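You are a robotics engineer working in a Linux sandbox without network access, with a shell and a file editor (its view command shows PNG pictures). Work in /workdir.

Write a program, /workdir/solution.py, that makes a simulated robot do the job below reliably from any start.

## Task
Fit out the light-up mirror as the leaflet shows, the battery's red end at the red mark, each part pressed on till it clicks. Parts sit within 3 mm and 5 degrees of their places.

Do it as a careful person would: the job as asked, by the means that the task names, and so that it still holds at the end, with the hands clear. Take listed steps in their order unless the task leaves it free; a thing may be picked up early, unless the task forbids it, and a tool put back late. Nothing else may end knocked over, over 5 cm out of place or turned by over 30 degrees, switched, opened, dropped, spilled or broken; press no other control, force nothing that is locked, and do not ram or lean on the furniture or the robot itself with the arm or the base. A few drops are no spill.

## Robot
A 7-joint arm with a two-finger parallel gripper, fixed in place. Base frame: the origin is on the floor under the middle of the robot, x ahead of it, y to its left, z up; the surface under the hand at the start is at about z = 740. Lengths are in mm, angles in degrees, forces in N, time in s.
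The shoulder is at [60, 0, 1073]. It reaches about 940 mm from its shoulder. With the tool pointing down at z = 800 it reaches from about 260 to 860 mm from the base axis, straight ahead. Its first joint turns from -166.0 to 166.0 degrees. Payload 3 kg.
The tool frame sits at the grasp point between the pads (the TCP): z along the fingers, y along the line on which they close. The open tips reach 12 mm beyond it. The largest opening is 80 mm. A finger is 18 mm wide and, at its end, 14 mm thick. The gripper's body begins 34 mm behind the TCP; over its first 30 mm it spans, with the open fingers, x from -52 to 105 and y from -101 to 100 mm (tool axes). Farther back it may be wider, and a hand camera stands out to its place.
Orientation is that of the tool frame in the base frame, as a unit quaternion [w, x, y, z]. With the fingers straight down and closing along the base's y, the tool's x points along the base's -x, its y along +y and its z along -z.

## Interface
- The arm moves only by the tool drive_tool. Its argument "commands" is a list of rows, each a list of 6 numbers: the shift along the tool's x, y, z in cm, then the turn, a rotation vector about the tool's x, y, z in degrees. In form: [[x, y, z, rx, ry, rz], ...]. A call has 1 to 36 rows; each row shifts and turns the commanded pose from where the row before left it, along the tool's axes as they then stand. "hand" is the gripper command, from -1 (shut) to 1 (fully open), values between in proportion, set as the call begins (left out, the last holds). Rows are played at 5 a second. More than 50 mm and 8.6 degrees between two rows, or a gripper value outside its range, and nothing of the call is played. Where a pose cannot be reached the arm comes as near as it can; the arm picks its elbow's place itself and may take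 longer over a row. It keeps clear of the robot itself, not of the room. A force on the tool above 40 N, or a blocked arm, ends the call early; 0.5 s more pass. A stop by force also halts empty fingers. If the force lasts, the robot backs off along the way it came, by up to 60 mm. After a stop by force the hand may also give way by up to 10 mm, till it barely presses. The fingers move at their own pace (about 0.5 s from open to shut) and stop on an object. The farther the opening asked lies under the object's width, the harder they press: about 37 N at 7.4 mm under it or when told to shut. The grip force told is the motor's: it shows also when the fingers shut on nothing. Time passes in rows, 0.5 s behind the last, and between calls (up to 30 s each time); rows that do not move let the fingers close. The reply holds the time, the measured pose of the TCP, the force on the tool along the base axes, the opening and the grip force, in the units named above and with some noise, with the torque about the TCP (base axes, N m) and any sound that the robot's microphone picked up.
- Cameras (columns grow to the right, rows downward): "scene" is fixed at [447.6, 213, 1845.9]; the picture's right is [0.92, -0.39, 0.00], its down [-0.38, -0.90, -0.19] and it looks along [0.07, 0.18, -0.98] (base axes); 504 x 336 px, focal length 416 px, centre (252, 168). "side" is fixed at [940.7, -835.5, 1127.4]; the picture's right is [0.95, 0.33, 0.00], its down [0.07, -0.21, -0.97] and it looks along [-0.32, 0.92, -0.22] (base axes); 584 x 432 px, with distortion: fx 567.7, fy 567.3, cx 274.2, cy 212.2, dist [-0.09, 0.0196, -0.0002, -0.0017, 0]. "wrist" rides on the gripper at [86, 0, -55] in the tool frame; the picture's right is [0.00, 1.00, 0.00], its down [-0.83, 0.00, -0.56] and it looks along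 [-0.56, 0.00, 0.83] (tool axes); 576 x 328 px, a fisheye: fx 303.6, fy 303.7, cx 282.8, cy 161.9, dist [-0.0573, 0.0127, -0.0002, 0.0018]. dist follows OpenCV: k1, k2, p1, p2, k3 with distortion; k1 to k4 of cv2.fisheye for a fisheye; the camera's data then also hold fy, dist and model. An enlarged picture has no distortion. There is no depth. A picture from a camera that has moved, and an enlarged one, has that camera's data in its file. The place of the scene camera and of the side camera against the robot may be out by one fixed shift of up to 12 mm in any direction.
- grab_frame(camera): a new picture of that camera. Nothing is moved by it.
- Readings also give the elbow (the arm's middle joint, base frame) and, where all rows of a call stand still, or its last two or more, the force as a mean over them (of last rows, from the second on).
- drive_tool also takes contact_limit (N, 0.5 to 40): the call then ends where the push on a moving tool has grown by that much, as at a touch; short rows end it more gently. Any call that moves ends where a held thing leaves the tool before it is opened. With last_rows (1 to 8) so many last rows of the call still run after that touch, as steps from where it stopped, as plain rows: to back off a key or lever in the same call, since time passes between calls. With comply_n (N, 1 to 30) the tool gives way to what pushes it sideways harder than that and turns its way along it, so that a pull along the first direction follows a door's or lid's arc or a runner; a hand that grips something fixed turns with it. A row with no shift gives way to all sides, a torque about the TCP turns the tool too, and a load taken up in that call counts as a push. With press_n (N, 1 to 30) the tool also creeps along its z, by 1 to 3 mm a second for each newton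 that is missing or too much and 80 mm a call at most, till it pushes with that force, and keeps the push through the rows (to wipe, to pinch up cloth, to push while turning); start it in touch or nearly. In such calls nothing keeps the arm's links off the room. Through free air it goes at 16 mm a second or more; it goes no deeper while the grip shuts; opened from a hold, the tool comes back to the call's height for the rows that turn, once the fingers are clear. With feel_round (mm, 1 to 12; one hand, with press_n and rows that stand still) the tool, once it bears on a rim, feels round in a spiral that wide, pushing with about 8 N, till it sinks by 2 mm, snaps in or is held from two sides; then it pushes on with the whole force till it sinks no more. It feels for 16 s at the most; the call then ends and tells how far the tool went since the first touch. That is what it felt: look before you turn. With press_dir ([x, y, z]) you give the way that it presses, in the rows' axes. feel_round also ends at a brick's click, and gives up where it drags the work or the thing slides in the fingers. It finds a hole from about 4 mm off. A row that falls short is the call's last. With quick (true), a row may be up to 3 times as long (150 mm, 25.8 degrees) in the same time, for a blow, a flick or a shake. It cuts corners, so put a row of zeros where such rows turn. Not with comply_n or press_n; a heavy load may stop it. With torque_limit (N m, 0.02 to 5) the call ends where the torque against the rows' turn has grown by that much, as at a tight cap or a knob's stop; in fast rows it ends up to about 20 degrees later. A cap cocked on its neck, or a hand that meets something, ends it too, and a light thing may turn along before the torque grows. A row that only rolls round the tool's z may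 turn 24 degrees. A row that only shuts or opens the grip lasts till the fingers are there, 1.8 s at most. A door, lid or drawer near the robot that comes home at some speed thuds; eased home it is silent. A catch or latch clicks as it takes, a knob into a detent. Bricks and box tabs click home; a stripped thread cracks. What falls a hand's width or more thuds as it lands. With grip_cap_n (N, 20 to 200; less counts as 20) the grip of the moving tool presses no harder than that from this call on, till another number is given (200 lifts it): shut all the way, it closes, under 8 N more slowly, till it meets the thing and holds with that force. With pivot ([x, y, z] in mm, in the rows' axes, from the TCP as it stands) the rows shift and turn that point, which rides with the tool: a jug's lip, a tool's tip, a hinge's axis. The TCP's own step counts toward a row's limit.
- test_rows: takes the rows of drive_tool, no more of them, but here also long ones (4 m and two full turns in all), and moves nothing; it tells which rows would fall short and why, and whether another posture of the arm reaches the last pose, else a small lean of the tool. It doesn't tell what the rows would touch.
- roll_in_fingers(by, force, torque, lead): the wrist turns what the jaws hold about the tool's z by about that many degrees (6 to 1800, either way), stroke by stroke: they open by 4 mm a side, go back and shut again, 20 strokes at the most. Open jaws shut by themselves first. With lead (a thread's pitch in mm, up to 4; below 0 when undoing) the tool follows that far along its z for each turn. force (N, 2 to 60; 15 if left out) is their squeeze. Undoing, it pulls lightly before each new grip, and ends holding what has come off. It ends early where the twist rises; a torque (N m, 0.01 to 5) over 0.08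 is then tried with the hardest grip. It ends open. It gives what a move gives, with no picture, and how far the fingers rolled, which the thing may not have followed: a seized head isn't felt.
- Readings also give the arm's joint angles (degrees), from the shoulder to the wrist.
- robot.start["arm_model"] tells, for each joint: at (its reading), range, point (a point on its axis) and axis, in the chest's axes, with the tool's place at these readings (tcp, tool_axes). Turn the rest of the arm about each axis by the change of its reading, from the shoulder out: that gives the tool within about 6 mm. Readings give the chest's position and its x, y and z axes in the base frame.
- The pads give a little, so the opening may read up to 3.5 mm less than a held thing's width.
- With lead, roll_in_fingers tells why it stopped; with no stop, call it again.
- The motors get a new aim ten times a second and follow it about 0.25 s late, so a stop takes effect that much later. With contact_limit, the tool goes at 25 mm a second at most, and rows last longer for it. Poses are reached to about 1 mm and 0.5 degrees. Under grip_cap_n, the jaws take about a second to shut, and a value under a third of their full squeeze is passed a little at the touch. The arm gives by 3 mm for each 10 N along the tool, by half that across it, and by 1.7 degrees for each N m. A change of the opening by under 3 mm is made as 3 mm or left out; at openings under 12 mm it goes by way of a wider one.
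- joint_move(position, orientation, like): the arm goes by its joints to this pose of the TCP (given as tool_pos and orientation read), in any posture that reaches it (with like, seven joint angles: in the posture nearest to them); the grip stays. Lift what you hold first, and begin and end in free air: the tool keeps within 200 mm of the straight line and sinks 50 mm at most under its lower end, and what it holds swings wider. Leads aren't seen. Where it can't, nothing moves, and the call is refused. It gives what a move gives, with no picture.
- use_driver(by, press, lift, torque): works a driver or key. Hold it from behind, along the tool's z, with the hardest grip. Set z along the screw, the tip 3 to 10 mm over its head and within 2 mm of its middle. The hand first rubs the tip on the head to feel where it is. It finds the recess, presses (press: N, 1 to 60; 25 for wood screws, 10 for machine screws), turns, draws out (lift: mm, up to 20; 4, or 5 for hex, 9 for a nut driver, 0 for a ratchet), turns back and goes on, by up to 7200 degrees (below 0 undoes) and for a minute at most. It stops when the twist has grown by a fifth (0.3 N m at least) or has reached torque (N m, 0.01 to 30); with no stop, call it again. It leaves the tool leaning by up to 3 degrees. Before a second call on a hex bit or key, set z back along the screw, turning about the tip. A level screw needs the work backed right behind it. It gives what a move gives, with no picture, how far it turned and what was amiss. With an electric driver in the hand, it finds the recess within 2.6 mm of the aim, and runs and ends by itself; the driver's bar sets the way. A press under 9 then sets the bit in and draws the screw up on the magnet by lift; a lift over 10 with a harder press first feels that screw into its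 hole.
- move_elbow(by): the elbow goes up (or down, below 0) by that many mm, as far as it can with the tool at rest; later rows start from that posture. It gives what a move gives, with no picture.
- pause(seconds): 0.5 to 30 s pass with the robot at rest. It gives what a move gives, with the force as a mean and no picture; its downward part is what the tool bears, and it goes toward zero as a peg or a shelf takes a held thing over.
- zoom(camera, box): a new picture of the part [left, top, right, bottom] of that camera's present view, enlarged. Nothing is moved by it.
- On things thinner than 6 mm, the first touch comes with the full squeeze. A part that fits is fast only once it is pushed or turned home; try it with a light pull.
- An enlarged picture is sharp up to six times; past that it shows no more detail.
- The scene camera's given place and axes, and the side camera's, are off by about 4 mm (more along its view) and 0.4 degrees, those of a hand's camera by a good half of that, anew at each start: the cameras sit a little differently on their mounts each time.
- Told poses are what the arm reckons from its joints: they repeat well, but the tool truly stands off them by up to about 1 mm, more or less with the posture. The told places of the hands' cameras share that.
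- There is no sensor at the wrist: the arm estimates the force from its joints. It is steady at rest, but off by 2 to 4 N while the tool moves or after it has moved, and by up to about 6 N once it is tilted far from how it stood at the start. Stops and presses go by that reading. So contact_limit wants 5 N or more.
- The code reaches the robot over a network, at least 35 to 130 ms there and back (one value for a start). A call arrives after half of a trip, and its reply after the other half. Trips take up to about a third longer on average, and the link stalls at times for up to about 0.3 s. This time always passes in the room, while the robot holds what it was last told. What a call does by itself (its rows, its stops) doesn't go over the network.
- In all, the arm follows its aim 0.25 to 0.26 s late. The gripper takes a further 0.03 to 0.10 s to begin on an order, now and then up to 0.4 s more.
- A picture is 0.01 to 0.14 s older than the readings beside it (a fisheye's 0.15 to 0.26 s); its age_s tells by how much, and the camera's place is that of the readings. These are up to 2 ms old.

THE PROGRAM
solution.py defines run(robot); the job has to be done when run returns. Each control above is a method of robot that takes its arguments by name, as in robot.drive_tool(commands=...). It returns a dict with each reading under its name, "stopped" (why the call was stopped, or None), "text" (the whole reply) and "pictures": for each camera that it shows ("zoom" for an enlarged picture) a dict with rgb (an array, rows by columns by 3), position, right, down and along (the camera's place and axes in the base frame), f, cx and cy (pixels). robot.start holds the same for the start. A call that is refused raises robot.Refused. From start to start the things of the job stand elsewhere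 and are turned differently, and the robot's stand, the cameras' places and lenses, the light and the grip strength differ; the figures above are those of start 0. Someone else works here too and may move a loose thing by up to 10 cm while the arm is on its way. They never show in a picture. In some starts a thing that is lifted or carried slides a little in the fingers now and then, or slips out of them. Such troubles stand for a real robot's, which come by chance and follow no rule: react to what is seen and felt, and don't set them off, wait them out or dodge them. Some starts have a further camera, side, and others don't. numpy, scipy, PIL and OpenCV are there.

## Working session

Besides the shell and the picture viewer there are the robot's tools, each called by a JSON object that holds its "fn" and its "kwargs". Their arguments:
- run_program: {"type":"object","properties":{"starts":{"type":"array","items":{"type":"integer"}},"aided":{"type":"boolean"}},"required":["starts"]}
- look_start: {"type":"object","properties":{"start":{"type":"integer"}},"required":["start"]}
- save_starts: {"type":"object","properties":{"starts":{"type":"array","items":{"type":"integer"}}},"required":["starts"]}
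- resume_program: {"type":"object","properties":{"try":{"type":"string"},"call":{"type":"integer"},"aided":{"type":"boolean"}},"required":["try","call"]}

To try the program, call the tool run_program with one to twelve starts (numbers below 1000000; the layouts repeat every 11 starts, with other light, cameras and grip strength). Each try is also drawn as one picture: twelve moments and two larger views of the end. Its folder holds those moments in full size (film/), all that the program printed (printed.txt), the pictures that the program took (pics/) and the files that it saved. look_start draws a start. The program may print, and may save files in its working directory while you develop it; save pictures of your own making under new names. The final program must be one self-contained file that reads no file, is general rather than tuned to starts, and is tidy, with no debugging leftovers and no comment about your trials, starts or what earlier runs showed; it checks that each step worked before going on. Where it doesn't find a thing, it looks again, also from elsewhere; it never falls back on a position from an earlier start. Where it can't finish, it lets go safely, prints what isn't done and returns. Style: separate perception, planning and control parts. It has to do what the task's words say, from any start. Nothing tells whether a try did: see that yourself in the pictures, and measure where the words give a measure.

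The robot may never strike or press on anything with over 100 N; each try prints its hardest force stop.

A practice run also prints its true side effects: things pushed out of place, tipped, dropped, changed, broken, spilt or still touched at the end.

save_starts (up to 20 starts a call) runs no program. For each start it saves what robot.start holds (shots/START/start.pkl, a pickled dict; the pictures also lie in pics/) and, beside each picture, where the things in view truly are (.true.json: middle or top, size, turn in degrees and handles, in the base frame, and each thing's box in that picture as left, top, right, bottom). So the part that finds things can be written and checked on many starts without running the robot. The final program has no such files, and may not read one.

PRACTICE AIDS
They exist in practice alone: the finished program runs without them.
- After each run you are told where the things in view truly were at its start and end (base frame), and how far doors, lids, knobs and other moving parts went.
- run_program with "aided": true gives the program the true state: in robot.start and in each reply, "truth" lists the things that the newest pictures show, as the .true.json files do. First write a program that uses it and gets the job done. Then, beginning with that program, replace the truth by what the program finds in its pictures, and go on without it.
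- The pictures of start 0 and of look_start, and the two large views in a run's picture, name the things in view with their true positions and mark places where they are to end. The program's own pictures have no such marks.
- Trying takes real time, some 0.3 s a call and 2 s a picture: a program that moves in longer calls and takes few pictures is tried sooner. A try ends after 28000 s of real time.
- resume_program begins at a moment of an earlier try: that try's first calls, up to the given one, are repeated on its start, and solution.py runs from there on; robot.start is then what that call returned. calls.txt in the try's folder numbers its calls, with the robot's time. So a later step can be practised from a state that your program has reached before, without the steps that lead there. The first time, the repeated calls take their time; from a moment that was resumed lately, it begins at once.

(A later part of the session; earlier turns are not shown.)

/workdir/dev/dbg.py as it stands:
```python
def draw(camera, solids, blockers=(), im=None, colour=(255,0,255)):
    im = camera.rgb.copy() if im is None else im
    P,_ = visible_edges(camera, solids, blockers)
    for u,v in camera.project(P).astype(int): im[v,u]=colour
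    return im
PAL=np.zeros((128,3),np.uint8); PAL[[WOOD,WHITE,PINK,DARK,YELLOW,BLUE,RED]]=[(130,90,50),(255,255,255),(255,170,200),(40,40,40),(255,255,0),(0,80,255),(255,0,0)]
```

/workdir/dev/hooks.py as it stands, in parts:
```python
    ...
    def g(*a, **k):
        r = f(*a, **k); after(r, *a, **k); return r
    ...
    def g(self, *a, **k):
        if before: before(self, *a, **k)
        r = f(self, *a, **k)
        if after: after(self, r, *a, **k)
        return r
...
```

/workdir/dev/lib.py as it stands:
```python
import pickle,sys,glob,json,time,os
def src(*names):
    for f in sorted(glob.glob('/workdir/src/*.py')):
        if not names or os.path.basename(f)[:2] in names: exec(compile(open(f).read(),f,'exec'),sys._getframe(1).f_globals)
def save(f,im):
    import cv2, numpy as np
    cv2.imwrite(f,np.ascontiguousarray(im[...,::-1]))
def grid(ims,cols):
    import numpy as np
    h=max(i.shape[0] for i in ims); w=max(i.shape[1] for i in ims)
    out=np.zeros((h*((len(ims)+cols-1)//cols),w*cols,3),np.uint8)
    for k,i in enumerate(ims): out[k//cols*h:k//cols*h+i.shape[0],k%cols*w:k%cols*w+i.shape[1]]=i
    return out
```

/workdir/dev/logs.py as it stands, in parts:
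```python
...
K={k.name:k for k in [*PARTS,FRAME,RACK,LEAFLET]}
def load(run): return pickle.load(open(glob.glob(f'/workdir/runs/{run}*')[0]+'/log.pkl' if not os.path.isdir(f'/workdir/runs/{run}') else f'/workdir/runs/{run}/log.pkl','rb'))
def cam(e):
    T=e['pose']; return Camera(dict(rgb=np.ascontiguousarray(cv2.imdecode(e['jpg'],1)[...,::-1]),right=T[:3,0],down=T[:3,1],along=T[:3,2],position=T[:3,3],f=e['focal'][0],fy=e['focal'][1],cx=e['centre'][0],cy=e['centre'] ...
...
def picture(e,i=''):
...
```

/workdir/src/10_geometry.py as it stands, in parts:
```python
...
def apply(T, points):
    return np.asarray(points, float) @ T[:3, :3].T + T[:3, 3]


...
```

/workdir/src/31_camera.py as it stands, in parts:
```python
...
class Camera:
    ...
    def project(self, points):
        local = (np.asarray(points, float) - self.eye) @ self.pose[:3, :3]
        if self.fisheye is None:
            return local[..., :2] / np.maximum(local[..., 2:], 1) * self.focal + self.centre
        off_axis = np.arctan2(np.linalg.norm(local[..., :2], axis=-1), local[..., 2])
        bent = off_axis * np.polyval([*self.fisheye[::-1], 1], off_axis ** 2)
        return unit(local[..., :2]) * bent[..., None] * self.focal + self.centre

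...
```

{"fn": "run_program", "kwargs": {"starts": [6,7,9,16,0,1,2,3]}}

```text
start 6: the program ran to its end; ended at 2398 s after 1259 calls; force stops 0; side effects: none; picture: runs/026_start6/film.png
truly, at the start (base frame, mm): mirror frame middle [526.0, 304.0, 759.0], turned -55.0 degrees; plug-in lamp middle [856.0, 175.0, 748.0], turned -165.0 degrees; frosted globe middle [247.0, 356.0, 758.0], turned -86.0 degrees; plug-in lamp middle [425.0, 119.0, 748.0], turned -114.0 degrees; frosted globe middle [398.0, 593.0, 758.0], turned 50.0 degrees; plug-in lamp middle [693.0, -56.0, 748.0], turned 102.0 degrees; frosted globe middle [212.0, 624.0, 758.0], turned -169.0 degrees; plug-in lamp middle [797.0, 6.0, 748.0], turned -39.0 degrees; frosted globe middle [311.0, 396.0, 758.0], turned 125.0 degrees; plug-in lamp middle [784.0, 325.0, 748.0], turned -20.0 degrees; frosted globe middle [249.0, 474.0, 758.0], turned 27.0 degrees; plug-in lamp middle [867.0, 13.0, 748.0], turned -100.0 degrees; frosted globe middle [434.0, 705.0, 758.0], turned 74.0 degrees; plug-in lamp middle [710.0, 28.0, 748.0], turned -65.0 degrees; frosted globe middle [160.0, 391.0, 758.0], turned 167.0 degrees; plug-in lamp middle [771.0, -36.0, 748.0], turned -27.0 degrees
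truly, at the end (base frame, mm): mirror frame middle [527.0, 304.0, 759.0], turned -55.0 degrees; plug-in lamp middle [543.0, 457.0, 782.0], turned -12.0 degrees; frosted globe middle [555.0, 183.0, 789.0], turned -100.0 degrees; plug-in lamp middle [483.0, 415.0, 782.0], turned -114.0 degrees; frosted globe middle [423.0, 373.0, 789.0], turned 66.0 degrees; plug-in lamp middle [587.0, 393.0, 782.0], turned -10.0 degrees; frosted globe middle [543.0, 457.0, 789.0], turned -55.0 degrees; plug-in lamp middle [631.0, 329.0, 782.0], turned -21.0 degrees; frosted globe middle [675.0, 266.0, 789.0], turned -85.0 degrees; plug-in lamp middle [423.0, 373.0, 782.0], turned 50.0 degrees; frosted globe middle [615.0, 224.0, 789.0], turned -100.0 degrees; plug-in lamp middle [615.0, 224.0, 782.0], turned -10.0 degrees; frosted globe middle [587.0, 393.0, 789.0], turned 95.0 degrees; plug-in lamp middle [675.0, 266.0, 782.0], turned -19.0 degrees; frosted globe middle [483.0, 415.0, 789.0], turned -70.0 degrees; plug-in lamp middle [555.0, 183.0, 782.0], turned -24.0 degrees
                                                                                                                                                                                                                                                                                                                                                                                                                                                                                                                                                                                                                                                                                                                                                                                                                                                                                                                                                                                                                                                                                                                                                                                                                                                                                                                                                                      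                                                                                                                                                                                                                                                                                                                                                                                                                                                                                                                                                                                                                                                                                                                                                                                                                                                                                                                                                                                                                                                                                                                                                                                    
END fitted 16 sim 2398 real 2138 cpu 311

start 7: the program ran to its end; ended at 1931 s after 1031 calls; force stops 0; side effects: none; picture: runs/026_start7/film.png
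truly, at the start (base frame, mm): mirror frame middle [680.0, 31.0, 759.0], turned 174.0 degrees; plug-in lamp middle [462.0, -215.0, 748.0], turned -96.0 degrees; frosted globe middle [829.0, 278.0, 758.0], turned -114.0 degrees; plug-in lamp middle [601.0, -460.0, 748.0], turned -121.0 degrees; frosted globe middle [782.0, 366.0, 758.0], turned -71.0 degrees; plug-in lamp middle [488.0, -265.0, 748.0], turned 42.0 degrees; frosted globe middle [545.0, 371.0, 758.0], turned 145.0 degrees; plug-in lamp middle [794.0, -361.0, 748.0], turned 4.0 degrees; frosted globe middle [425.0, -13.0, 758.0], turned -35.0 degrees; plug-in lamp middle [511.0, -159.0, 748.0], turned 134.0 degrees; frosted globe middle [459.0, 184.0, 758.0], turned 142.0 degrees; plug-in lamp middle [552.0, -404.0, 748.0], turned -153.0 degrees; frosted globe middle [555.0, 224.0, 758.0], turned -148.0 degrees; plug-in lamp middle [644.0, -147.0, 748.0], turned 173.0 degrees; frosted globe middle [678.0, 311.0, 758.0], turned -6.0 degrees; plug-in lamp middle [711.0, -197.0, 748.0], turned 61.0 degrees
truly, at the end (base frame, mm): mirror frame middle [679.0, 32.0, 759.0], turned 174.0 degrees; plug-in lamp middle [791.0, -7.0, 782.0], turned -66.0 degrees; frosted globe middle [561.0, 17.0, 789.0], turned -96.0 degrees; plug-in lamp middle [707.0, -72.0, 782.0], turned -51.0 degrees; frosted globe middle [568.0, 89.0, 789.0], turned -96.0 degrees; plug-in lamp middle [568.0, 89.0, 782.0], turned 4.0 degrees; frosted globe middle [630.0, -64.0, 789.0], turned -126.0 degrees; plug-in lamp middle [630.0, -64.0, 782.0], turned -171.0 degrees; frosted globe middle [799.0, 66.0, 789.0], turned 24.0 degrees; plug-in lamp middle [561.0, 17.0, 782.0], turned -40.0 degrees; frosted globe middle [707.0,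 -72.0, 789.0], turned 174.0 degrees; plug-in lamp middle [784.0, -80.0, 782.0], turned -125.0 degrees; frosted globe middle [791.0, -7.0, 789.0], turned 24.0 degrees; plug-in lamp middle [799.0, 66.0, 782.0], turned 115.0 degrees; frosted globe middle [553.0, -56.0, 789.0], turned -18.0 degrees; plug-in lamp middle [553.0, -56.0, 782.0], turned -51.0 degrees
                                                                                                                                                                                                                                                                                                                                                                                                                                                                                                                                                                                                                                                                                                                                                                                                                                                                                                                                                                                                                                                                                                                                                                                                                                                                                                                                                                                                                                                                                                                                                                                                                                                                                                                                                                                                                                                                                                                                                                                                                                                                                                                      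                                                                                                                                                                                                                                                                                                                                                                                                                                    
END fitted 19 sim 1930 real 1671 cpu 260

start 9: the program ran to its end; ended at 1882 s after 932 calls; force stops 0; side effects: none; picture: runs/026_start9/film.png
truly, at the start (base frame, mm): mirror frame middle [589.0, -108.0, 759.0], turned -91.0 degrees; plug-in lamp middle [714.0, -380.0, 748.0], turned 100.0 degrees; frosted globe middle [696.0, 111.0, 758.0], turned 145.0 degrees; plug-in lamp middle [450.0, -419.0, 748.0], turned -169.0 degrees; frosted globe middle [714.0, 182.0, 758.0], turned -107.0 degrees; plug-in lamp middle [363.0, -393.0, 748.0], turned 156.0 degrees; frosted globe middle [423.0, 131.0, 758.0], turned 158.0 degrees; plug-in lamp middle [353.0, -314.0, 748.0], turned 130.0 degrees; frosted globe middle [451.0, 215.0, 758.0], turned -72.0 degrees; plug-in lamp middle [484.0, -298.0, 748.0], turned -117.0 degrees; frosted globe middle [389.0, 32.0, 758.0], turned -101.0 degrees; plug-in lamp middle [701.0, -292.0, 748.0], turned 22.0 degrees; frosted globe middle [594.0, 366.0, 758.0], turned 139.0 degrees; plug-in lamp middle [526.0, -479.0, 748.0], turned -28.0 degrees; frosted globe middle [530.0, 112.0, 758.0], turned 63.0 degrees; plug-in lamp middle [411.0, -159.0, 748.0], turned -143.0 degrees
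truly, at the end (base frame, mm): mirror frame middle [589.0, -108.0, 759.0], turned -91.0 degrees; plug-in lamp middle [540.0, -223.0, 782.0], turned -48.0 degrees; frosted globe middle [689.0, -71.0, 789.0], turned -151.0 degrees; plug-in lamp middle [613.0, -225.0, 782.0], turned -62.0 degrees; frosted globe middle [691.0, 5.0, 789.0], turned -121.0 degrees; plug-in lamp middle [689.0, -71.0, 782.0], turned -15.0 degrees; frosted globe middle [613.0, -225.0, 789.0], turned -136.0 degrees; plug-in lamp middle [688.0, -149.0, 782.0], turned -52.0 degrees; frosted globe middle [688.0, -149.0, 789.0], turned -136.0 degrees; plug-in lamp middle [618.0, 7.0, 782.0], turned -28.0 degrees; frosted globe middle [540.0, -223.0, 789.0], turned -136.0 degrees; plug-in lamp middle [686.0, -226.0, 782.0], turned -62.0 degrees; frosted globe middle [686.0, -226.0, 789.0], turned -136.0 degrees; plug-in lamp middle [691.0, 5.0, 782.0], turned 1.0 degrees; frosted globe middle [545.0, 8.0, 789.0], turned -106.0 degrees; plug-in lamp middle [545.0, 8.0, 782.0], turned 16.0 degrees
                                                                                                                                                                                                                                                                                                                                                                                                                                                                                                                                                                                                                                                                                                                                                                                                                                                                                                                                                                                                                                                                                                                                                                                                                                                                                                                                                                   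                                                                                                                                                                                                                                                                                                                                                                                                                                                                                                                                                                                                                                                                                                                                                                                                                                                                                                                                                                                                                                                                                                                                                                                       
END fitted 17 sim 1882 real 1679 cpu 269

start 16: the program ran to its end; ended at 1784 s after 815 calls; force stops 0; side effects: none; picture: runs/026_start16/film.png
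truly, at the start (base frame, mm): mirror frame middle [461.0, 399.0, 759.0], turned -142.0 degrees; plug-in lamp middle [814.0, 137.0, 748.0], turned 6.0 degrees; frosted globe middle [74.0, 689.0, 758.0], turned 166.0 degrees; plug-in lamp middle [479.0, 17.0, 748.0], turned 13.0 degrees; frosted globe middle [265.0, 571.0, 758.0], turned -159.0 degrees; plug-in lamp middle [577.0, 159.0, 748.0], turned 31.0 degrees; frosted globe middle [212.0, 479.0, 758.0], turned -167.0 degrees; plug-in lamp middle [398.0, 121.0, 748.0], turned 13.0 degrees; frosted globe middle [156.0, 387.0, 758.0], turned 66.0 degrees; plug-in lamp middle [665.0, 18.0, 748.0], turned -32.0 degrees; frosted globe middle [152.0, 611.0, 758.0], turned -29.0 degrees; plug-in lamp middle [570.0, -7.0, 748.0], turned 92.0 degrees; frosted globe middle [396.0, 754.0, 758.0], turned -114.0 degrees; plug-in lamp middle [530.0, 179.0, 748.0], turned 162.0 degrees; frosted globe middle [351.0, 600.0, 758.0], turned 34.0 degrees; plug-in lamp middle [498.0, 123.0, 748.0], turned 86.0 degrees
truly, at the end (base frame, mm): mirror frame middle [454.0, 404.0, 759.0], turned -145.0 degrees; plug-in lamp middle [417.0, 256.0, 782.0], turned 9.0 degrees; frosted globe middle [564.0, 449.0, 789.0], turned -54.0 degrees; plug-in lamp middle [522.0, 509.0, 782.0], turned 7.0 degrees; frosted globe middle [375.0, 315.0, 789.0], turned -55.0 degrees; plug-in lamp middle [480.0, 300.0, 782.0], turned -7.0 degrees; frosted globe middle [333.0, 375.0, 789.0], turned -55.0 degrees; plug-in lamp middle [333.0, 375.0, 782.0], turned 88.0 degrees; frosted globe middle [480.0, 300.0, 789.0], turned -85.0 degrees; plug-in lamp middle [607.0, 390.0, 782.0], turned 7.0 degrees; frosted globe middle [544.0, 345.0, 789.0],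 turned -84.0 degrees; plug-in lamp middle [564.0, 449.0, 782.0], turned 8.0 degrees; frosted globe middle [522.0, 509.0, 789.0], turned -85.0 degrees; plug-in lamp middle [375.0, 315.0, 782.0], turned 7.0 degrees; frosted globe middle [417.0, 256.0, 789.0], turned -70.0 degrees; plug-in lamp middle [544.0, 345.0, 782.0], turned 17.0 degrees
                                                                                                                                                                                                                                                                                                                                                                                                                                                                                                                                                                                                                                                                                                                                                                                                                                                                                                                                                                                                                                                                                                                                                                                                                                                                                                                                                                                                                                                                                                                                                                                                                                                                                                                                                                                                                                                                                                                                                                                                                                                                                                                                        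                                                                                                                                                                                                                                                                                                                                                                                                                  
END fitted 20 sim 1784 real 1488 cpu 165

start 0: the program ran to its end; ended at 1540 s after 703 calls; force stops 0; side effects: none; picture: runs/026_start0/film.png
truly, at the start (base frame, mm): mirror frame middle [490.0, 362.0, 759.0], turned -45.0 degrees; plug-in lamp middle [826.0, 284.0, 748.0], turned -123.0 degrees; frosted globe middle [182.0, 628.0, 758.0], turned -36.0 degrees; plug-in lamp middle [799.0, 314.0, 748.0], turned 9.0 degrees; frosted globe middle [448.0, 645.0, 758.0], turned -162.0 degrees; plug-in lamp middle [789.0, 258.0, 748.0], turned 116.0 degrees; frosted globe middle [424.0, 569.0, 758.0], turned -65.0 degrees; plug-in lamp middle [875.0, 145.0, 748.0], turned 33.0 degrees; frosted globe middle [264.0, 482.0, 758.0], turned 39.0 degrees; plug-in lamp middle [628.0, 143.0, 748.0], turned -24.0 degrees; frosted globe middle [118.0, 519.0, 758.0], turned -45.0 degrees; plug-in lamp middle [756.0, 383.0, 748.0], turned -46.0 degrees; frosted globe middle [525.0, 593.0, 758.0], turned 107.0 degrees; plug-in lamp middle [800.0, 0.0, 748.0], turned -99.0 degrees; frosted globe middle [347.0, 595.0, 758.0], turned -106.0 degrees; plug-in lamp middle [886.0, 214.0, 748.0], turned 39.0 degrees
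truly, at the end (base frame, mm): mirror frame middle [488.0, 361.0, 759.0], turned -45.0 degrees; plug-in lamp middle [477.0, 513.0, 782.0], turned 17.0 degrees; frosted globe middle [586.0, 404.0, 789.0], turned -45.0 degrees; plug-in lamp middle [586.0, 404.0, 782.0], turned -31.0 degrees; frosted globe middle [589.0, 298.0, 789.0], turned -90.0 degrees; plug-in lamp middle [425.0, 462.0, 782.0], turned 14.0 degrees; frosted globe middle [374.0, 410.0, 789.0], turned -60.0 degrees; plug-in lamp middle [538.0, 246.0, 782.0], turned 42.0 degrees; frosted globe middle [425.0, 462.0, 789.0], turned -60.0 degrees; plug-in lamp middle [374.0, 410.0, 782.0], turned 3.0 degrees; frosted globe middle [641.0, 349.0, 789.0], turned -89.0 degrees; plug-in lamp middle [641.0, 349.0, 782.0], turned -46.0 degrees; frosted globe middle [538.0, 246.0, 789.0], turned -90.0 degrees; plug-in lamp middle [589.0, 298.0, 782.0], turned 17.0 degrees; frosted globe middle [531.0, 459.0, 789.0], turned 69.0 degrees; plug-in lamp middle [531.0, 459.0, 782.0], turned -17.0 degrees
                                                                                                                                                                                                                                                                                                                                                                                                                                                                                                                                                                                                                                                                                                                                                                                                                                                                                                                                                                                                                                                                                                                                                                                                                                                                                                                                                                             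                                                                                                                                                                                                                                                                                                                                                                                                                                                                                                                                                                                                                                                                                                                                                                                                                                                                                                                                                                                                                                                                                                                                                                             
END fitted 20 sim 1540 real 1348 cpu 126

start 1: the program ran to its end; ended at 1612 s after 764 calls; force stops 0; side effects: none; picture: runs/026_start1/film.png
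truly, at the start (base frame, mm): mirror frame middle [483.0, 350.0, 759.0], turned -116.0 degrees; plug-in lamp middle [541.0, 46.0, 748.0], turned 152.0 degrees; frosted globe middle [259.0, 443.0, 758.0], turned 133.0 degrees; plug-in lamp middle [832.0, 87.0, 748.0], turned 158.0 degrees; frosted globe middle [414.0, 592.0, 758.0], turned 24.0 degrees; plug-in lamp middle [848.0, 258.0, 748.0], turned -179.0 degrees; frosted globe middle [169.0, 660.0, 758.0], turned -45.0 degrees; plug-in lamp middle [658.0, -53.0, 748.0], turned 40.0 degrees; frosted globe middle [291.0, 526.0, 758.0], turned 153.0 degrees; plug-in lamp middle [630.0, 33.0, 748.0], turned 31.0 degrees; frosted globe middle [325.0, 606.0, 758.0], turned -52.0 degrees; plug-in lamp middle [592.0, 166.0, 748.0], turned 93.0 degrees; frosted globe middle [165.0, 466.0, 758.0], turned -33.0 degrees; plug-in lamp middle [601.0, 88.0, 748.0], turned -82.0 degrees; frosted globe middle [356.0, 680.0, 758.0], turned 126.0 degrees; plug-in lamp middle [705.0, -33.0, 748.0], turned -137.0 degrees
truly, at the end (base frame, mm): mirror frame middle [479.0, 348.0, 759.0], turned -117.0 degrees; plug-in lamp middle [555.0, 440.0, 782.0], turned -28.0 degrees; frosted globe middle [452.0, 233.0, 789.0], turned -101.0 degrees; plug-in lamp middle [586.0, 339.0, 782.0], turned -57.0 degrees; frosted globe middle [386.0, 265.0, 789.0], turned -27.0 degrees; plug-in lamp middle [517.0, 200.0, 782.0], turned -13.0 degrees; frosted globe middle [551.0, 269.0, 789.0], turned -117.0 degrees; plug-in lamp middle [551.0, 269.0, 782.0], turned 4.0 degrees; frosted globe middle [517.0, 200.0, 789.0], turned -117.0 degrees; plug-in lamp middle [452.0, 233.0, 782.0], turned 5.0 degrees; frosted globe middle [621.0, 407.0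, 789.0], turned -102.0 degrees; plug-in lamp middle [386.0, 265.0, 782.0], turned -72.0 degrees; frosted globe middle [490.0, 473.0, 789.0], turned -26.0 degrees; plug-in lamp middle [621.0, 407.0, 782.0], turned -55.0 degrees; frosted globe middle [586.0, 339.0, 789.0], turned -117.0 degrees; plug-in lamp middle [490.0, 473.0, 782.0], turned 19.0 degrees
                                                                                                                                                                                                                                                                                                                                                                                                                                                                                                                                                                                                                                                                                                                                                                                                                                                                                                                                                                                                                                                                                                                                                                                                                                                                                                                                                                                                                                                                                                                                                                                                                                                                                                                                                                                                                                                                                                                                                                                                                                                                                                                         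                                                                                                                                                                                                                                                                                                                                                                                                                                 
END fitted 20 sim 1612 real 1406 cpu 151

start 2: the program ran to its end; ended at 1128 s after 646 calls; force stops 0; side effects: none; picture: runs/026_start2/film.png
truly, at the start (base frame, mm): mirror frame middle [409.0, 447.0, 759.0], turned 46.0 degrees; plug-in lamp middle [646.0, 486.0, 748.0], turned -53.0 degrees; frosted globe middle [616.0, 547.0, 758.0], turned 172.0 degrees; plug-in lamp middle [464.0, 260.0, 748.0], turned -55.0 degrees; frosted globe middle [358.0, 692.0, 758.0], turned -136.0 degrees; plug-in lamp middle [617.0, 154.0, 748.0], turned 79.0 degrees; frosted globe middle [115.0, 816.0, 758.0], turned 62.0 degrees; plug-in lamp middle [572.0, 211.0, 748.0], turned 11.0 degrees; frosted globe middle [450.0, 698.0, 758.0], turned -3.0 degrees; plug-in lamp middle [728.0, 128.0, 748.0], turned 141.0 degrees; frosted globe middle [202.0, 628.0, 758.0], turned -29.0 degrees; plug-in lamp middle [522.0, 314.0, 748.0], turned 133.0 degrees; frosted globe middle [255.0, 577.0, 758.0], turned 178.0 degrees; plug-in lamp middle [601.0, 349.0, 748.0], turned 98.0 degrees; frosted globe middle [168.0, 755.0, 758.0], turned -57.0 degrees; plug-in lamp middle [508.0, 235.0, 748.0], turned 71.0 degrees
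truly, at the end (base frame, mm): mirror frame middle [409.0, 447.0, 759.0], turned 46.0 degrees; plug-in lamp middle [523.0, 499.0, 782.0], turned -57.0 degrees; frosted globe middle [616.0, 547.0, 758.0], turned 172.0 degrees; plug-in lamp middle [1.0, 159.0, 54.0], turned 80.0 degrees; frosted globe middle [358.0, 692.0, 758.0], turned -136.0 degrees; plug-in lamp middle [257.0, 432.0, 782.0], turned 61.0 degrees; frosted globe middle [115.0, 816.0, 758.0], turned 62.0 degrees; plug-in lamp middle [310.0, 488.0, 782.0], turned 43.0 degrees; frosted globe middle [450.0, 698.0, 758.0], turned -3.0 degrees; plug-in lamp middle [362.0, 331.0, 782.0], turned 34.0 degrees; frosted globe middle [202.0, 628.0, 758.0], turned -29.0 degrees; plug-in lamp middle [310.0, 382.0, 782.0], turned -45.0 degrees; frosted globe middle [255.0, 577.0, 758.0], turned 178.0 degrees; plug-in lamp middle [470.0, 549.0, 782.0], turned -12.0 degrees; frosted globe middle [168.0, 755.0, 758.0], turned -57.0 degrees; plug-in lamp middle [417.0, 600.0, 782.0], turned 1.0 degrees
                                                                                                                                                                                                                                                                                                                                                                                                                                                                                                                                                                                                                                                                                                                                                                                                                                                                                                                                                                                                                                                                                                                                                                                                                                                                                                                                                                                 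                                                                                                                                                                                                                                                                                                                                                                                                                                                                                                                                                                                                                                                                                                                                                                                                                                                                                                                                                                                                                                                                                                                                                                          
END fitted 7 sim 1128 real 1257 cpu 235

start 3: the program ran to its end; ended at 1434 s after 714 calls; force stops 0; side effects: none; picture: runs/026_start3/film.png
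truly, at the start (base frame, mm): mirror frame middle [416.0, 292.0, 759.0], turned -34.0 degrees; plug-in lamp middle [493.0, 37.0, 748.0], turned -8.0 degrees; frosted globe middle [370.0, 535.0, 763.0], turned -40.0 degrees; plug-in lamp middle [569.0, 82.0, 748.0], turned -99.0 degrees; frosted globe middle [530.0, 488.0, 758.0], turned -154.0 degrees; plug-in lamp middle [583.0, 409.0, 748.0], turned 14.0 degrees; frosted globe middle [303.0, 719.0, 758.0], turned 99.0 degrees; plug-in lamp middle [611.0, 143.0, 748.0], turned 166.0 degrees; frosted globe middle [309.0, 558.0, 758.0], turned 143.0 degrees; plug-in lamp middle [877.0, 227.0, 748.0], turned 41.0 degrees; frosted globe middle [346.0, 626.0, 758.0], turned 156.0 degrees; plug-in lamp middle [873.0, 135.0, 748.0], turned 165.0 degrees; frosted globe middle [453.0, 569.0, 758.0], turned 80.0 degrees; plug-in lamp middle [652.0, 359.0, 748.0], turned -11.0 degrees; frosted globe middle [280.0, 467.0, 758.0], turned -116.0 degrees; plug-in lamp middle [642.0, 95.0, 748.0], turned 59.0 degrees
truly, at the end (base frame, mm): mirror frame middle [416.0, 292.0, 759.0], turned -33.0 degrees; plug-in lamp middle [438.0, 397.0, 782.0], turned 29.0 degrees; frosted globe middle [487.0, 190.0, 789.0], turned -133.0 degrees; plug-in lamp middle [334.0, 378.0, 782.0], turned 30.0 degrees; frosted globe middle [294.0, 318.0, 789.0], turned -123.0 degrees; plug-in lamp middle [294.0, 318.0, 782.0], turned 89.0 degrees; frosted globe middle [504.0, 354.0, 789.0], turned -33.0 degrees; plug-in lamp middle [374.0, 439.0, 782.0], turned 15.0 degrees; frosted globe middle [438.0, 397.0, 789.0], turned -64.0 degrees; plug-in lamp middle [504.0, 354.0, 782.0], turned 163.0 degrees; frosted globe middle [568.0, 311.0,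 789.0], turned -78.0 degrees; plug-in lamp middle [528.0, 251.0, 782.0], turned 13.0 degrees; frosted globe middle [528.0, 251.0, 789.0], turned -93.0 degrees; plug-in lamp middle [568.0, 311.0, 782.0], turned -1.0 degrees; frosted globe middle [334.0, 378.0, 789.0], turned -48.0 degrees; plug-in lamp middle [487.0, 190.0, 782.0], turned -24.0 degrees
                                                                                                                                                                                                                                                                                                                                                                                                                                                                                                                                                                                                                                                                                                                                                                                                                                                                                                                                                                                                                                                                                                                                                                                                                                                                                                                                                                                                                                                                                                                                                                                                                                                                                                                                                                                                                                                                                                                                                                                                                                                                                                                             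                                                                                                                                                                                                                                                                                                                                                                                                                             
END fitted 16 sim 1434 real 1272 cpu 175
```

```bash
cd /workdir/runs; for d in 026_start6 026_start3; do echo "== $d"; grep -E "INJECT|SWE|^(lamp|globe|battery|cover|button|knob|Stopped|Traceback|Not)|POKE|NOROUTE|RUB" $d/printed.txt | cut -c1-90 | uniq -c | tr -s ' ' | tr '\n' ';'; echo; done
```

```text
== 026_start6
 1 INJECT drop lamp [240.0, 491.0, 820.0]; 1 lamp: the part slipped out; 1 INJECT frame [40.0, -57.5, -0.0] 0; 1 lamp: the frame is not where it was; 1 INJECT frame [-20.5, -14.2, 0.0] 3; 1 lamp: the frame is not where it was; 1 INJECT drop globe [94.0, 604.0, 787.0]; 1 globe: the part slipped out; 1 INJECT frame [-66.9, -20.6, 0.0] 3; 1 globe: the frame is not where it was; 1 INJECT drop globe [245.0, 356.0, 829.0]; 1 globe: the part slipped out; 1 INJECT frame [-5.8, 1.4, 0.0] 0; 1 globe: the part is not where it was seen; 3 RUB; 1 globe: the part has shifted in the fingers; 3 RUB; 1 globe: the part has shifted in the fingers; 4 RUB; 1 globe: it did not go into its seat; 2 RUB; 1 globe: a move ended early: stopped in row 8: the held thing left the tool; the commanded p; 1 INJECT hide battery; 1 POKE; 1 battery: it does not press home; 2 INJECT hide battery; 1 POKE; 1 battery: it does not press home; 2 INJECT hide battery; 1 POKE; 1 battery: it does not press home; 2 INJECT hide battery; 1 POKE; 1 battery: it does not press home; 2 INJECT hide battery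; 1 POKE; 1 battery: it does not press home; 2 INJECT hide battery; 1 POKE; 1 battery: it does not press home; 2 INJECT hide battery; 1 POKE; 1 battery: it does not press home; 2 INJECT hide battery; 1 POKE; 1 battery: it does not press home; 1 Stopped: no battery would go on.; 1 Not done: 1 x battery.; 1 Not done: 1 x cover.; 1 Not done: 1 x button.; 1 Not done: 1 x knob.;
== 026_start3
 1 INJECT frame [5.0, -3.3, -0.0] 0; 1 INJECT drop lamp [684.0, 92.0, 822.0]; 1 lamp: the part slipped out; 1 RUB; 1 INJECT drop lamp [857.0, 182.0, 827.0]; 1 lamp: the part slipped out; 1 INJECT frame [-20.9, 13.8, 0.0] 0; 1 globe: the frame is not where it was; 1 INJECT frame [-6.6, -10.1, 0.0] 3; 1 INJECT drop battery [505.0, 246.0, 850.0]; 1 battery: the part slipped out; 1 INJECT hide button; 1 battery: no way to take it was found; 1 INJECT hide button; 1 battery: no way to take it was found; 1 INJECT hide button; 1 battery: no way to take it was found; 1 INJECT hide button; 1 battery: no way to take it was found; 1 INJECT hide button; 1 battery: no way to take it was found; 1 INJECT hide button; 1 battery: no way to take it was found; 1 INJECT hide button; 1 battery: no way to take it was found; 1 Stopped: no battery would go on.; 1 Not done: 1 x battery.; 1 Not done: 1 x cover.; 1 Not done: 1 x button.; 1 Not done: 1 x knob.;
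```

```bash
cd /workdir/runs && for d in 026_start7 026_start9 026_start2; do echo "== $d"; grep -E "INJECT|SWE|^(lamp|globe|battery|cover|button|knob|Stopped|Traceback|Not)|POKE|NOROUTE|RUB" $d/printed.txt | cut -c1-90 | uniq -c | tr -s ' ' | tr '\n' ';'; echo; done
```

```text
== 026_start7
 1 INJECT drop lamp [797.0, 70.0, 816.0]; 1 lamp: the part slipped out; 1 lamp: the part has shifted in the fingers; 1 lamp: the hand met something on its way down; 1 POKE; 1 INJECT drop lamp [684.0, 79.0, 826.0]; 1 lamp: the part slipped out; 3 lamp: no way to take it was found; 1 INJECT drop globe [580.0, 16.0, 856.0]; 1 globe: the part slipped out; 1 INJECT drop globe [715.0, 315.0, 844.0]; 1 globe: the part slipped out; 1 INJECT frame [8.5, -8.5, 0.0] 0; 1 INJECT drop battery [613.0, -101.0, 850.0]; 1 battery: the part slipped out; 1 INJECT hide button; 1 battery: no click was heard; 1 INJECT hide button; 1 POKE; 1 INJECT drop cover [447.0, -117.0, 845.0]; 1 cover: the part slipped out; 2 INJECT hide button; 1 SWEEP button 1684.2; 1 SWEPT [[526.9, -89.8, 749.0]] 1700.3; 1 button: the part is not where it was seen; 1 INJECT drop knob [551.0, -1.0, 844.0]; 1 knob: the part slipped out; 7 knob: no way to take it was found; 1 Stopped: no knob would go on.; 1 Not done: 1 x knob.;
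== 026_start9
 1 INJECT drop lamp [479.0, -327.0, 823.0]; 1 lamp: the part slipped out; 1 INJECT drop globe [698.0, 169.0, 846.0]; 1 globe: the part slipped out; 3 globe: the fingers did not close on the part; 1 INJECT drop globe [700.0, 255.0, 793.0]; 1 globe: the part slipped out; 1 INJECT frame [0.2, 12.0, 0.0] 3; 3 RUB; 1 globe: the part has shifted in the fingers; 1 INJECT drop battery [634.0, -533.0, 794.0]; 1 battery: the part slipped out; 1 INJECT hide button; 1 INJECT drop cover [500.0, -237.0, 843.0]; 1 cover: the part slipped out; 1 INJECT hide button; 1 cover: no way to take it was found; 1 INJECT hide button; 1 cover: no way to take it was found; 1 INJECT hide button; 1 cover: no way to take it was found; 1 INJECT hide button; 1 cover: no way to take it was found; 1 INJECT hide button; 1 cover: no way to take it was found; 1 INJECT hide button; 1 cover: no way to take it was found; 1 INJECT hide button; 1 cover: no way to take it was found; 1 Stopped: no cover would go on.; 1 Not done: 1 x cover.; 1 Not done: 1 x button.; 1 Not done: 1 x knob.;
== 026_start2
 1 INJECT frame [-5.4, 2.5, 0.0] 0; 1 INJECT drop lamp [192.0, 609.0, 824.0]; 1 lamp: the part slipped out; 1 SWEEP lamp 569.0; 1 SWEPT [] 610.7; 1 lamp: none is to be seen; 1 SWEEP lamp 641.8; 1 SWEPT [] 683.7; 1 lamp: none is to be seen; 1 SWEEP lamp 714.3; 1 SWEPT [] 756.5; 1 lamp: none is to be seen; 1 SWEEP lamp 788.1; 1 SWEPT [] 829.8; 1 lamp: none is to be seen; 1 SWEEP lamp 860.7; 1 SWEPT [] 902.9; 1 lamp: none is to be seen; 1 SWEEP lamp 933.9; 1 SWEPT [] 976.0; 1 lamp: none is to be seen; 1 SWEEP lamp 1006.8; 1 SWEPT [] 1048.7; 1 lamp: none is to be seen; 1 SWEEP lamp 1079.6; 1 SWEPT [] 1122.3; 1 lamp: none is to be seen; 1 Stopped: no lamp would go on.; 1 Not done: 1 x lamp.; 1 Not done: 8 x globe.;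 1 Not done: 1 x battery.; 1 Not done: 1 x cover.; 1 Not done: 1 x button.; 1 Not done: 1 x knob.;
```

```bash
cd /workdir/runs && for d in 026_start3 026_start7 026_start9; do echo "== $d"; tac $d/printed.txt | grep -m1 -B7 "INJECT drop" | tac | cut -c1-150; done; cd ../dev; cat > t20.py <<'E'
from logs import *
# RUN:i:x,y  crop of a survey round a place
ims=[]
for a in sys.argv[1:]:
    run,i,xy=a.split(':'); g=load(run); e=g[int(i)]; c=cam(e); p=c.project(np.array([*map(float,xy.split(',')),760.])).astype(int)
    for im in (c.rgb,picture(e)):
        im=np.pad(im,((150,150),(150,150),(0,0)))[p[1]+10:p[1]+290,p[0]+10:p[0]+290]; ims.append(cv2.resize(im,(420,420),interpolation=cv2.INTER_CUBIC))
save('/workdir/m1.png',grid(ims[::2]+ims[1::2],len(ims)//2))
E
```

```text
== 026_start3
  INJECT drop battery [505.0, 246.0, 850.0]
battery: the part slipped out
  #79 survey True [0, 0, 1, 1, 1, 1] odd [] [415.7, 291.5, 753.0]
  INJECT hide button
battery: no way to take it was found
  #80 survey True [0, 0, 1, 1, 1, 1] odd [] [415.7, 291.5, 753.0]
  INJECT hide button
battery: no way to take it was found
== 026_start7
  INJECT drop knob [551.0, -1.0, 844.0]
knob: the part slipped out
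  #117 survey True [0, 0, 0, 0, 0, 1] odd [] [677.5, 31.9, 753.0]
  #118 examine knob 2 [531.6, -37.0] moved [0.4, -1.2, 0.0] 180 q0.89
knob: no way to take it was found
  #119 survey True [0, 0, 0, 0, 0, 1] odd [] [677.5, 31.9, 753.0]
  #120 examine knob 2 [531.4, -36.8] moved [0.1, -1.0, 0.0] 180 q0.85
knob: no way to take it was found
== 026_start9
  INJECT drop cover [500.0, -237.0, 843.0]
cover: the part slipped out
  #107 survey True [0, 0, 0, 1, 1, 1] odd [('cover', 1)] [588.7, -108.6, 753.0]
  INJECT hide button
cover: no way to take it was found
  #108 survey True [0, 0, 0, 1, 1, 1] odd [('cover', 1)] [588.7, -108.6, 753.0]
  INJECT hide button
cover: no way to take it was found
```

```bash
cd /workdir/dev && python t20.py 026_start3:79:505,246 026_start7:117:531,-37 026_start9:107:500,-237 && cp ../m1.png ../m2.png && python logs.py 026_start7 118 120; cd ../runs; grep -A22 "INJECT frame \[-5.8" 026_start6/printed.txt | cut -c1-130; grep -m2 -B4 POKE 026_start6/printed.txt | cut -c1-130
```

```text
  INJECT frame [-5.8, 1.4, 0.0] 0
  #59 frame [6.0, -0.2, 0.1] [0.0, 0.0, 0.1] q0.93
  #60 held [0.3, -0.0, 0.0] [-0.0, -0.1, -0.0] q0.97
     {'contact_limit': 8} [-0.1, 0.3, 34.1] F [-2.9, 1.2, 3.1] gap 37.3  
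     {'contact_limit': 7} [0.2, 0.2, 1.1] F [-0.2, 0.5, 8.1] gap 37.3  
     {'contact_limit': 25.9} [0.4, 0.2, 0.0] F [-0.5, 0.6, 3.7] gap 37.3 snap stop
  #61 examine globe 0 [398.6, 593.1] moved [0.0, -0.9, 0.0] 1 q0.87
t1054 pick globe [399.0, 593.0] pitch -0 gap 52 cost 2.9 -> [353.0, 550.0]
   gap 37.0 42.1
     {'contact_limit': 7} [353.7, 550.8, 763.7] F [-0.1, -0.3, 1.3] gap 35.9  stop
  #62 examine globe 0 [356.5, 538.0] moved [6.0, -12.8, 0.0] 1 q0.28
globe: the part is not where it was seen
  #63 survey True [0, 7, 1, 1, 1, 1] odd [] [526.6, 303.7, 753.0]
  #64 examine globe 0 [375.7, 543.4] moved [0.2, -1.2, 0.0] 4 q0.77
t1097 pick globe [376.0, 543.0] pitch -54 gap 52 cost 2.4 -> (-116, -46, 52.0)
   gap 37.3 41.9
  #65 frame [-0.1, -0.1, -0.1] [0.0, 0.0, 0.1] q0.93
  #66 held [-3.7, 0.2, 0.0] [0.0, 1.5, 0.0] q0.63
  #67 frame [-0.3, -0.1, 0.1] [0.0, 0.0, 0.1] q0.93
  #68 held [-0.4, 0.2, 0.5] [-0.0, 0.6, -0.0] q0.66
     {'contact_limit': 8} [-0.2, 0.3, 34.1] F [0.1, -0.3, 2.6] gap 37.3  
     {'contact_limit': 7} [0.2, -0.2, 23.4] F [-0.6, -0.4, 2.2] gap 37.3  stop
     {'contact_limit': 15.0} [0.2, -0.2, 23.4] F [-0.8, -0.3, 2.6] gap 37.3  stop
  #148 survey True [0, 0, 1, 1, 1, 1] odd [] [526.6, 303.7, 753.0]
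  INJECT hide battery
  #149 frame [0.2, -0.9, 0.1] [0.0, 0.0, -0.0] q0.97
  #150 sits [0.9, -0.9, -1.3] q0.67
  POKE
--
  #152 survey True [0, 0, 1, 1, 1, 1] odd [] [526.6, 303.7, 753.0]
  INJECT hide battery
  #153 frame [1.0, 0.4, -0.1] [0.0, 0.0, -0.1] q0.96
  #154 sits [-1.4, -1.0, 6.2] q0.49
  POKE
```

View /workdir/m2.png

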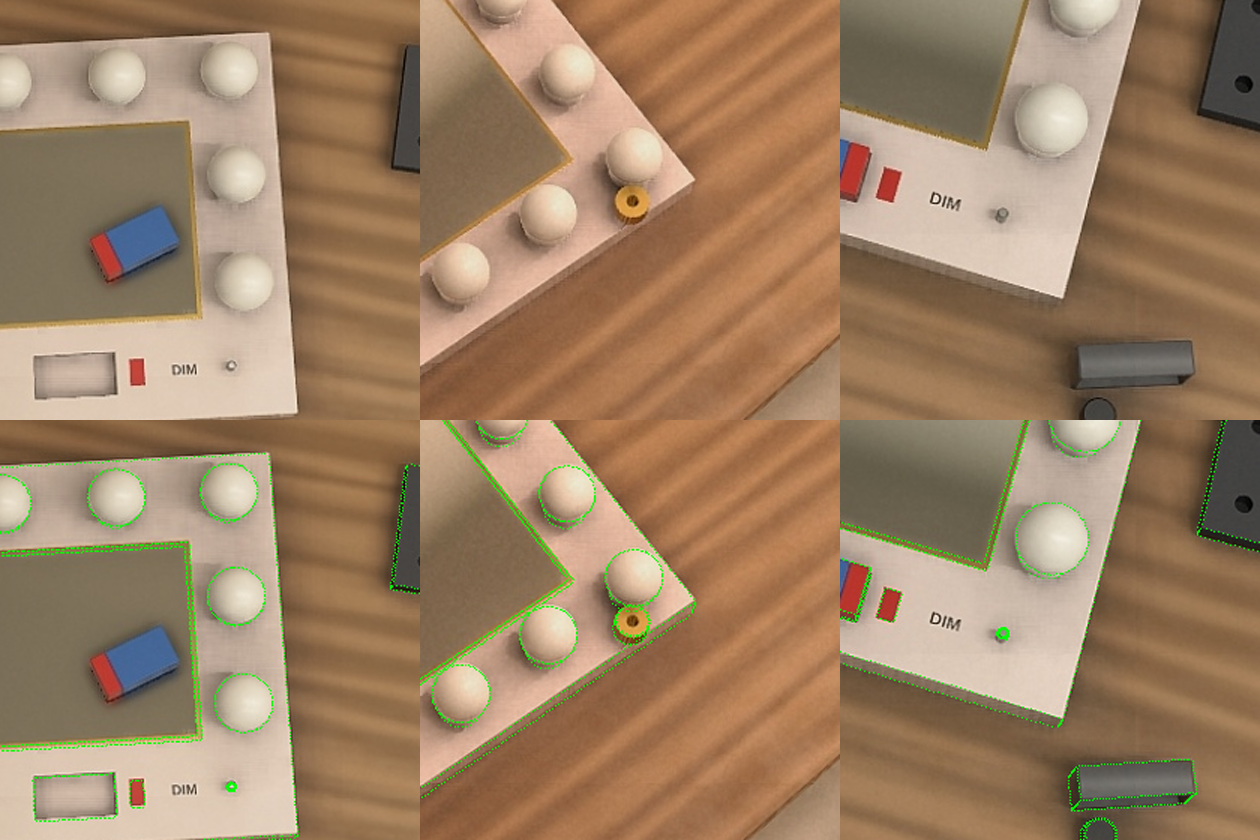

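```bash
cd /workdir/dev && python logs.py 026_start6 61 62 64 66 68 70 && python - <<'E'
from logs import *
g=load('026_start3'); e=g[79]
print([(k,apply(T,K[k].middle).round().tolist()) for k,T in e['things']])
E
cd ../runs; for d in 026_start0 026_start1 026_start16; do echo "== $d"; grep -E "INJECT|SWE|^(lamp|globe|battery|cover|button|knob|Stopped|Traceback|Not)|POKE|NOROUTE|RUB" $d/printed.txt | grep -v hide | cut -c1-60 | uniq -c | tr -s ' ' | tr '\n' ';'; echo; done; grep -c ELBOW 026*/printed.txt | tr '\n' ' '; grep -h -B1 -A2 RUB 026_start{3,0,1,16}/printed.txt | cut -c1-100 | head -36
```

```text
[('frame', [416.0, 291.0, 753.0]), ('leaflet', [716.0, 590.0, 869.0]), ('rack', [720.0, 169.0, 748.0]), ('cover', [716.0, 49.0, 749.0]), ('knob', [656.0, 33.0, 748.0]), ('button', [600.0, -2.0, 747.0]), ('battery', [1205.0, 162.0, 751.0])]
== 026_start0
 1 lamp: the fingers did not close on the part; 1 INJECT frame [8.5, 8.5, 0.0] -12; 1 globe: the frame is not where it was; 1 INJECT drop globe [475.0, 519.0, 856.0]; 1 globe: the part slipped out;
== 026_start1
 1 INJECT frame [31.2, 62.7, 0.0] 3; 1 lamp: the frame is not where it was; 1 INJECT drop lamp [259.0, 554.0, 837.0]; 1 lamp: the part slipped out; 1 INJECT frame [5.4, 10.7, 0.0] 3; 1 globe: the frame is not where it was; 1 INJECT frame [-10.7, 5.4, 0.0] -12; 1 globe: the frame is not where it was; 1 INJECT drop globe [203.0, 548.0, 845.0]; 1 globe: the part slipped out; 1 SWEEP knob 1553.3; 1 SWEPT [[564.0, 115.1, 748.0]] 1567.5;
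== 026_start16
 1 INJECT drop lamp [393.0, 302.0, 816.0]; 1 lamp: the part slipped out; 1 INJECT frame [-7.3, 9.5, 0.0] 0; 1 lamp: the part has shifted in the fingers; 1 INJECT frame [-20.1, -14.8, -0.0] 0; 1 lamp: the frame is not where it was; 1 lamp: the hand met something on its way down; 1 POKE; 1 INJECT drop lamp [561.0, 182.0, 837.0]; 1 lamp: the part slipped out; 2 RUB; 1 INJECT drop battery [726.0, 358.0, 850.0]; 1 battery: the part slipped out; 1 INJECT drop knob [316.0, 241.0, 846.0]; 1 knob: the part slipped out;
026_start0/printed.txt:1 026_start1/printed.txt:2 026_start16/printed.txt:2 026_start2/printed.txt:1 026_start3/printed.txt:0 026_start6/printed.txt:5 026_start7/printed.txt:4 026_start9/printed.txt:1      {'contact_limit': 15.0} [0.8, -0.2, 8.4] F [-2.2, 2.3, 1.2] gap 14.6  stop
  RUB
     {'contact_limit': 20} [0.3, 0.2, 3.5] F [-1.6, 1.2, 0.0] gap 14.6  
     {'contact_limit': 12} [0.8, 0.3, 1.5] F [-0.9, 1.3, 7.9] gap 14.6  
--
     {'contact_limit': 15.0} [0.3, 0.5, 8.0] F [1.0, 1.5, 0.6] gap 14.8  stop
  RUB
     {'contact_limit': 20} [0.3, -0.0, 2.8] F [-0.9, -1.7, -0.9] gap 14.8  
     {'contact_limit': 12} [0.4, 0.3, 0.7] F [-0.5, -0.4, 5.6] gap 14.8  
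--
     {'contact_limit': 15.0} [0.5, 0.1, 7.7] F [0.2, 0.2, -1.0] gap 14.4  stop
  RUB
     {'contact_limit': 20} [-0.2, -0.3, 2.9] F [-0.6, -0.3, -0.7] gap 14.4  
     {'contact_limit': 12} [-0.1, -0.1, 1.3] F [-2.2, -0.3, 5.0] gap 14.4  
```

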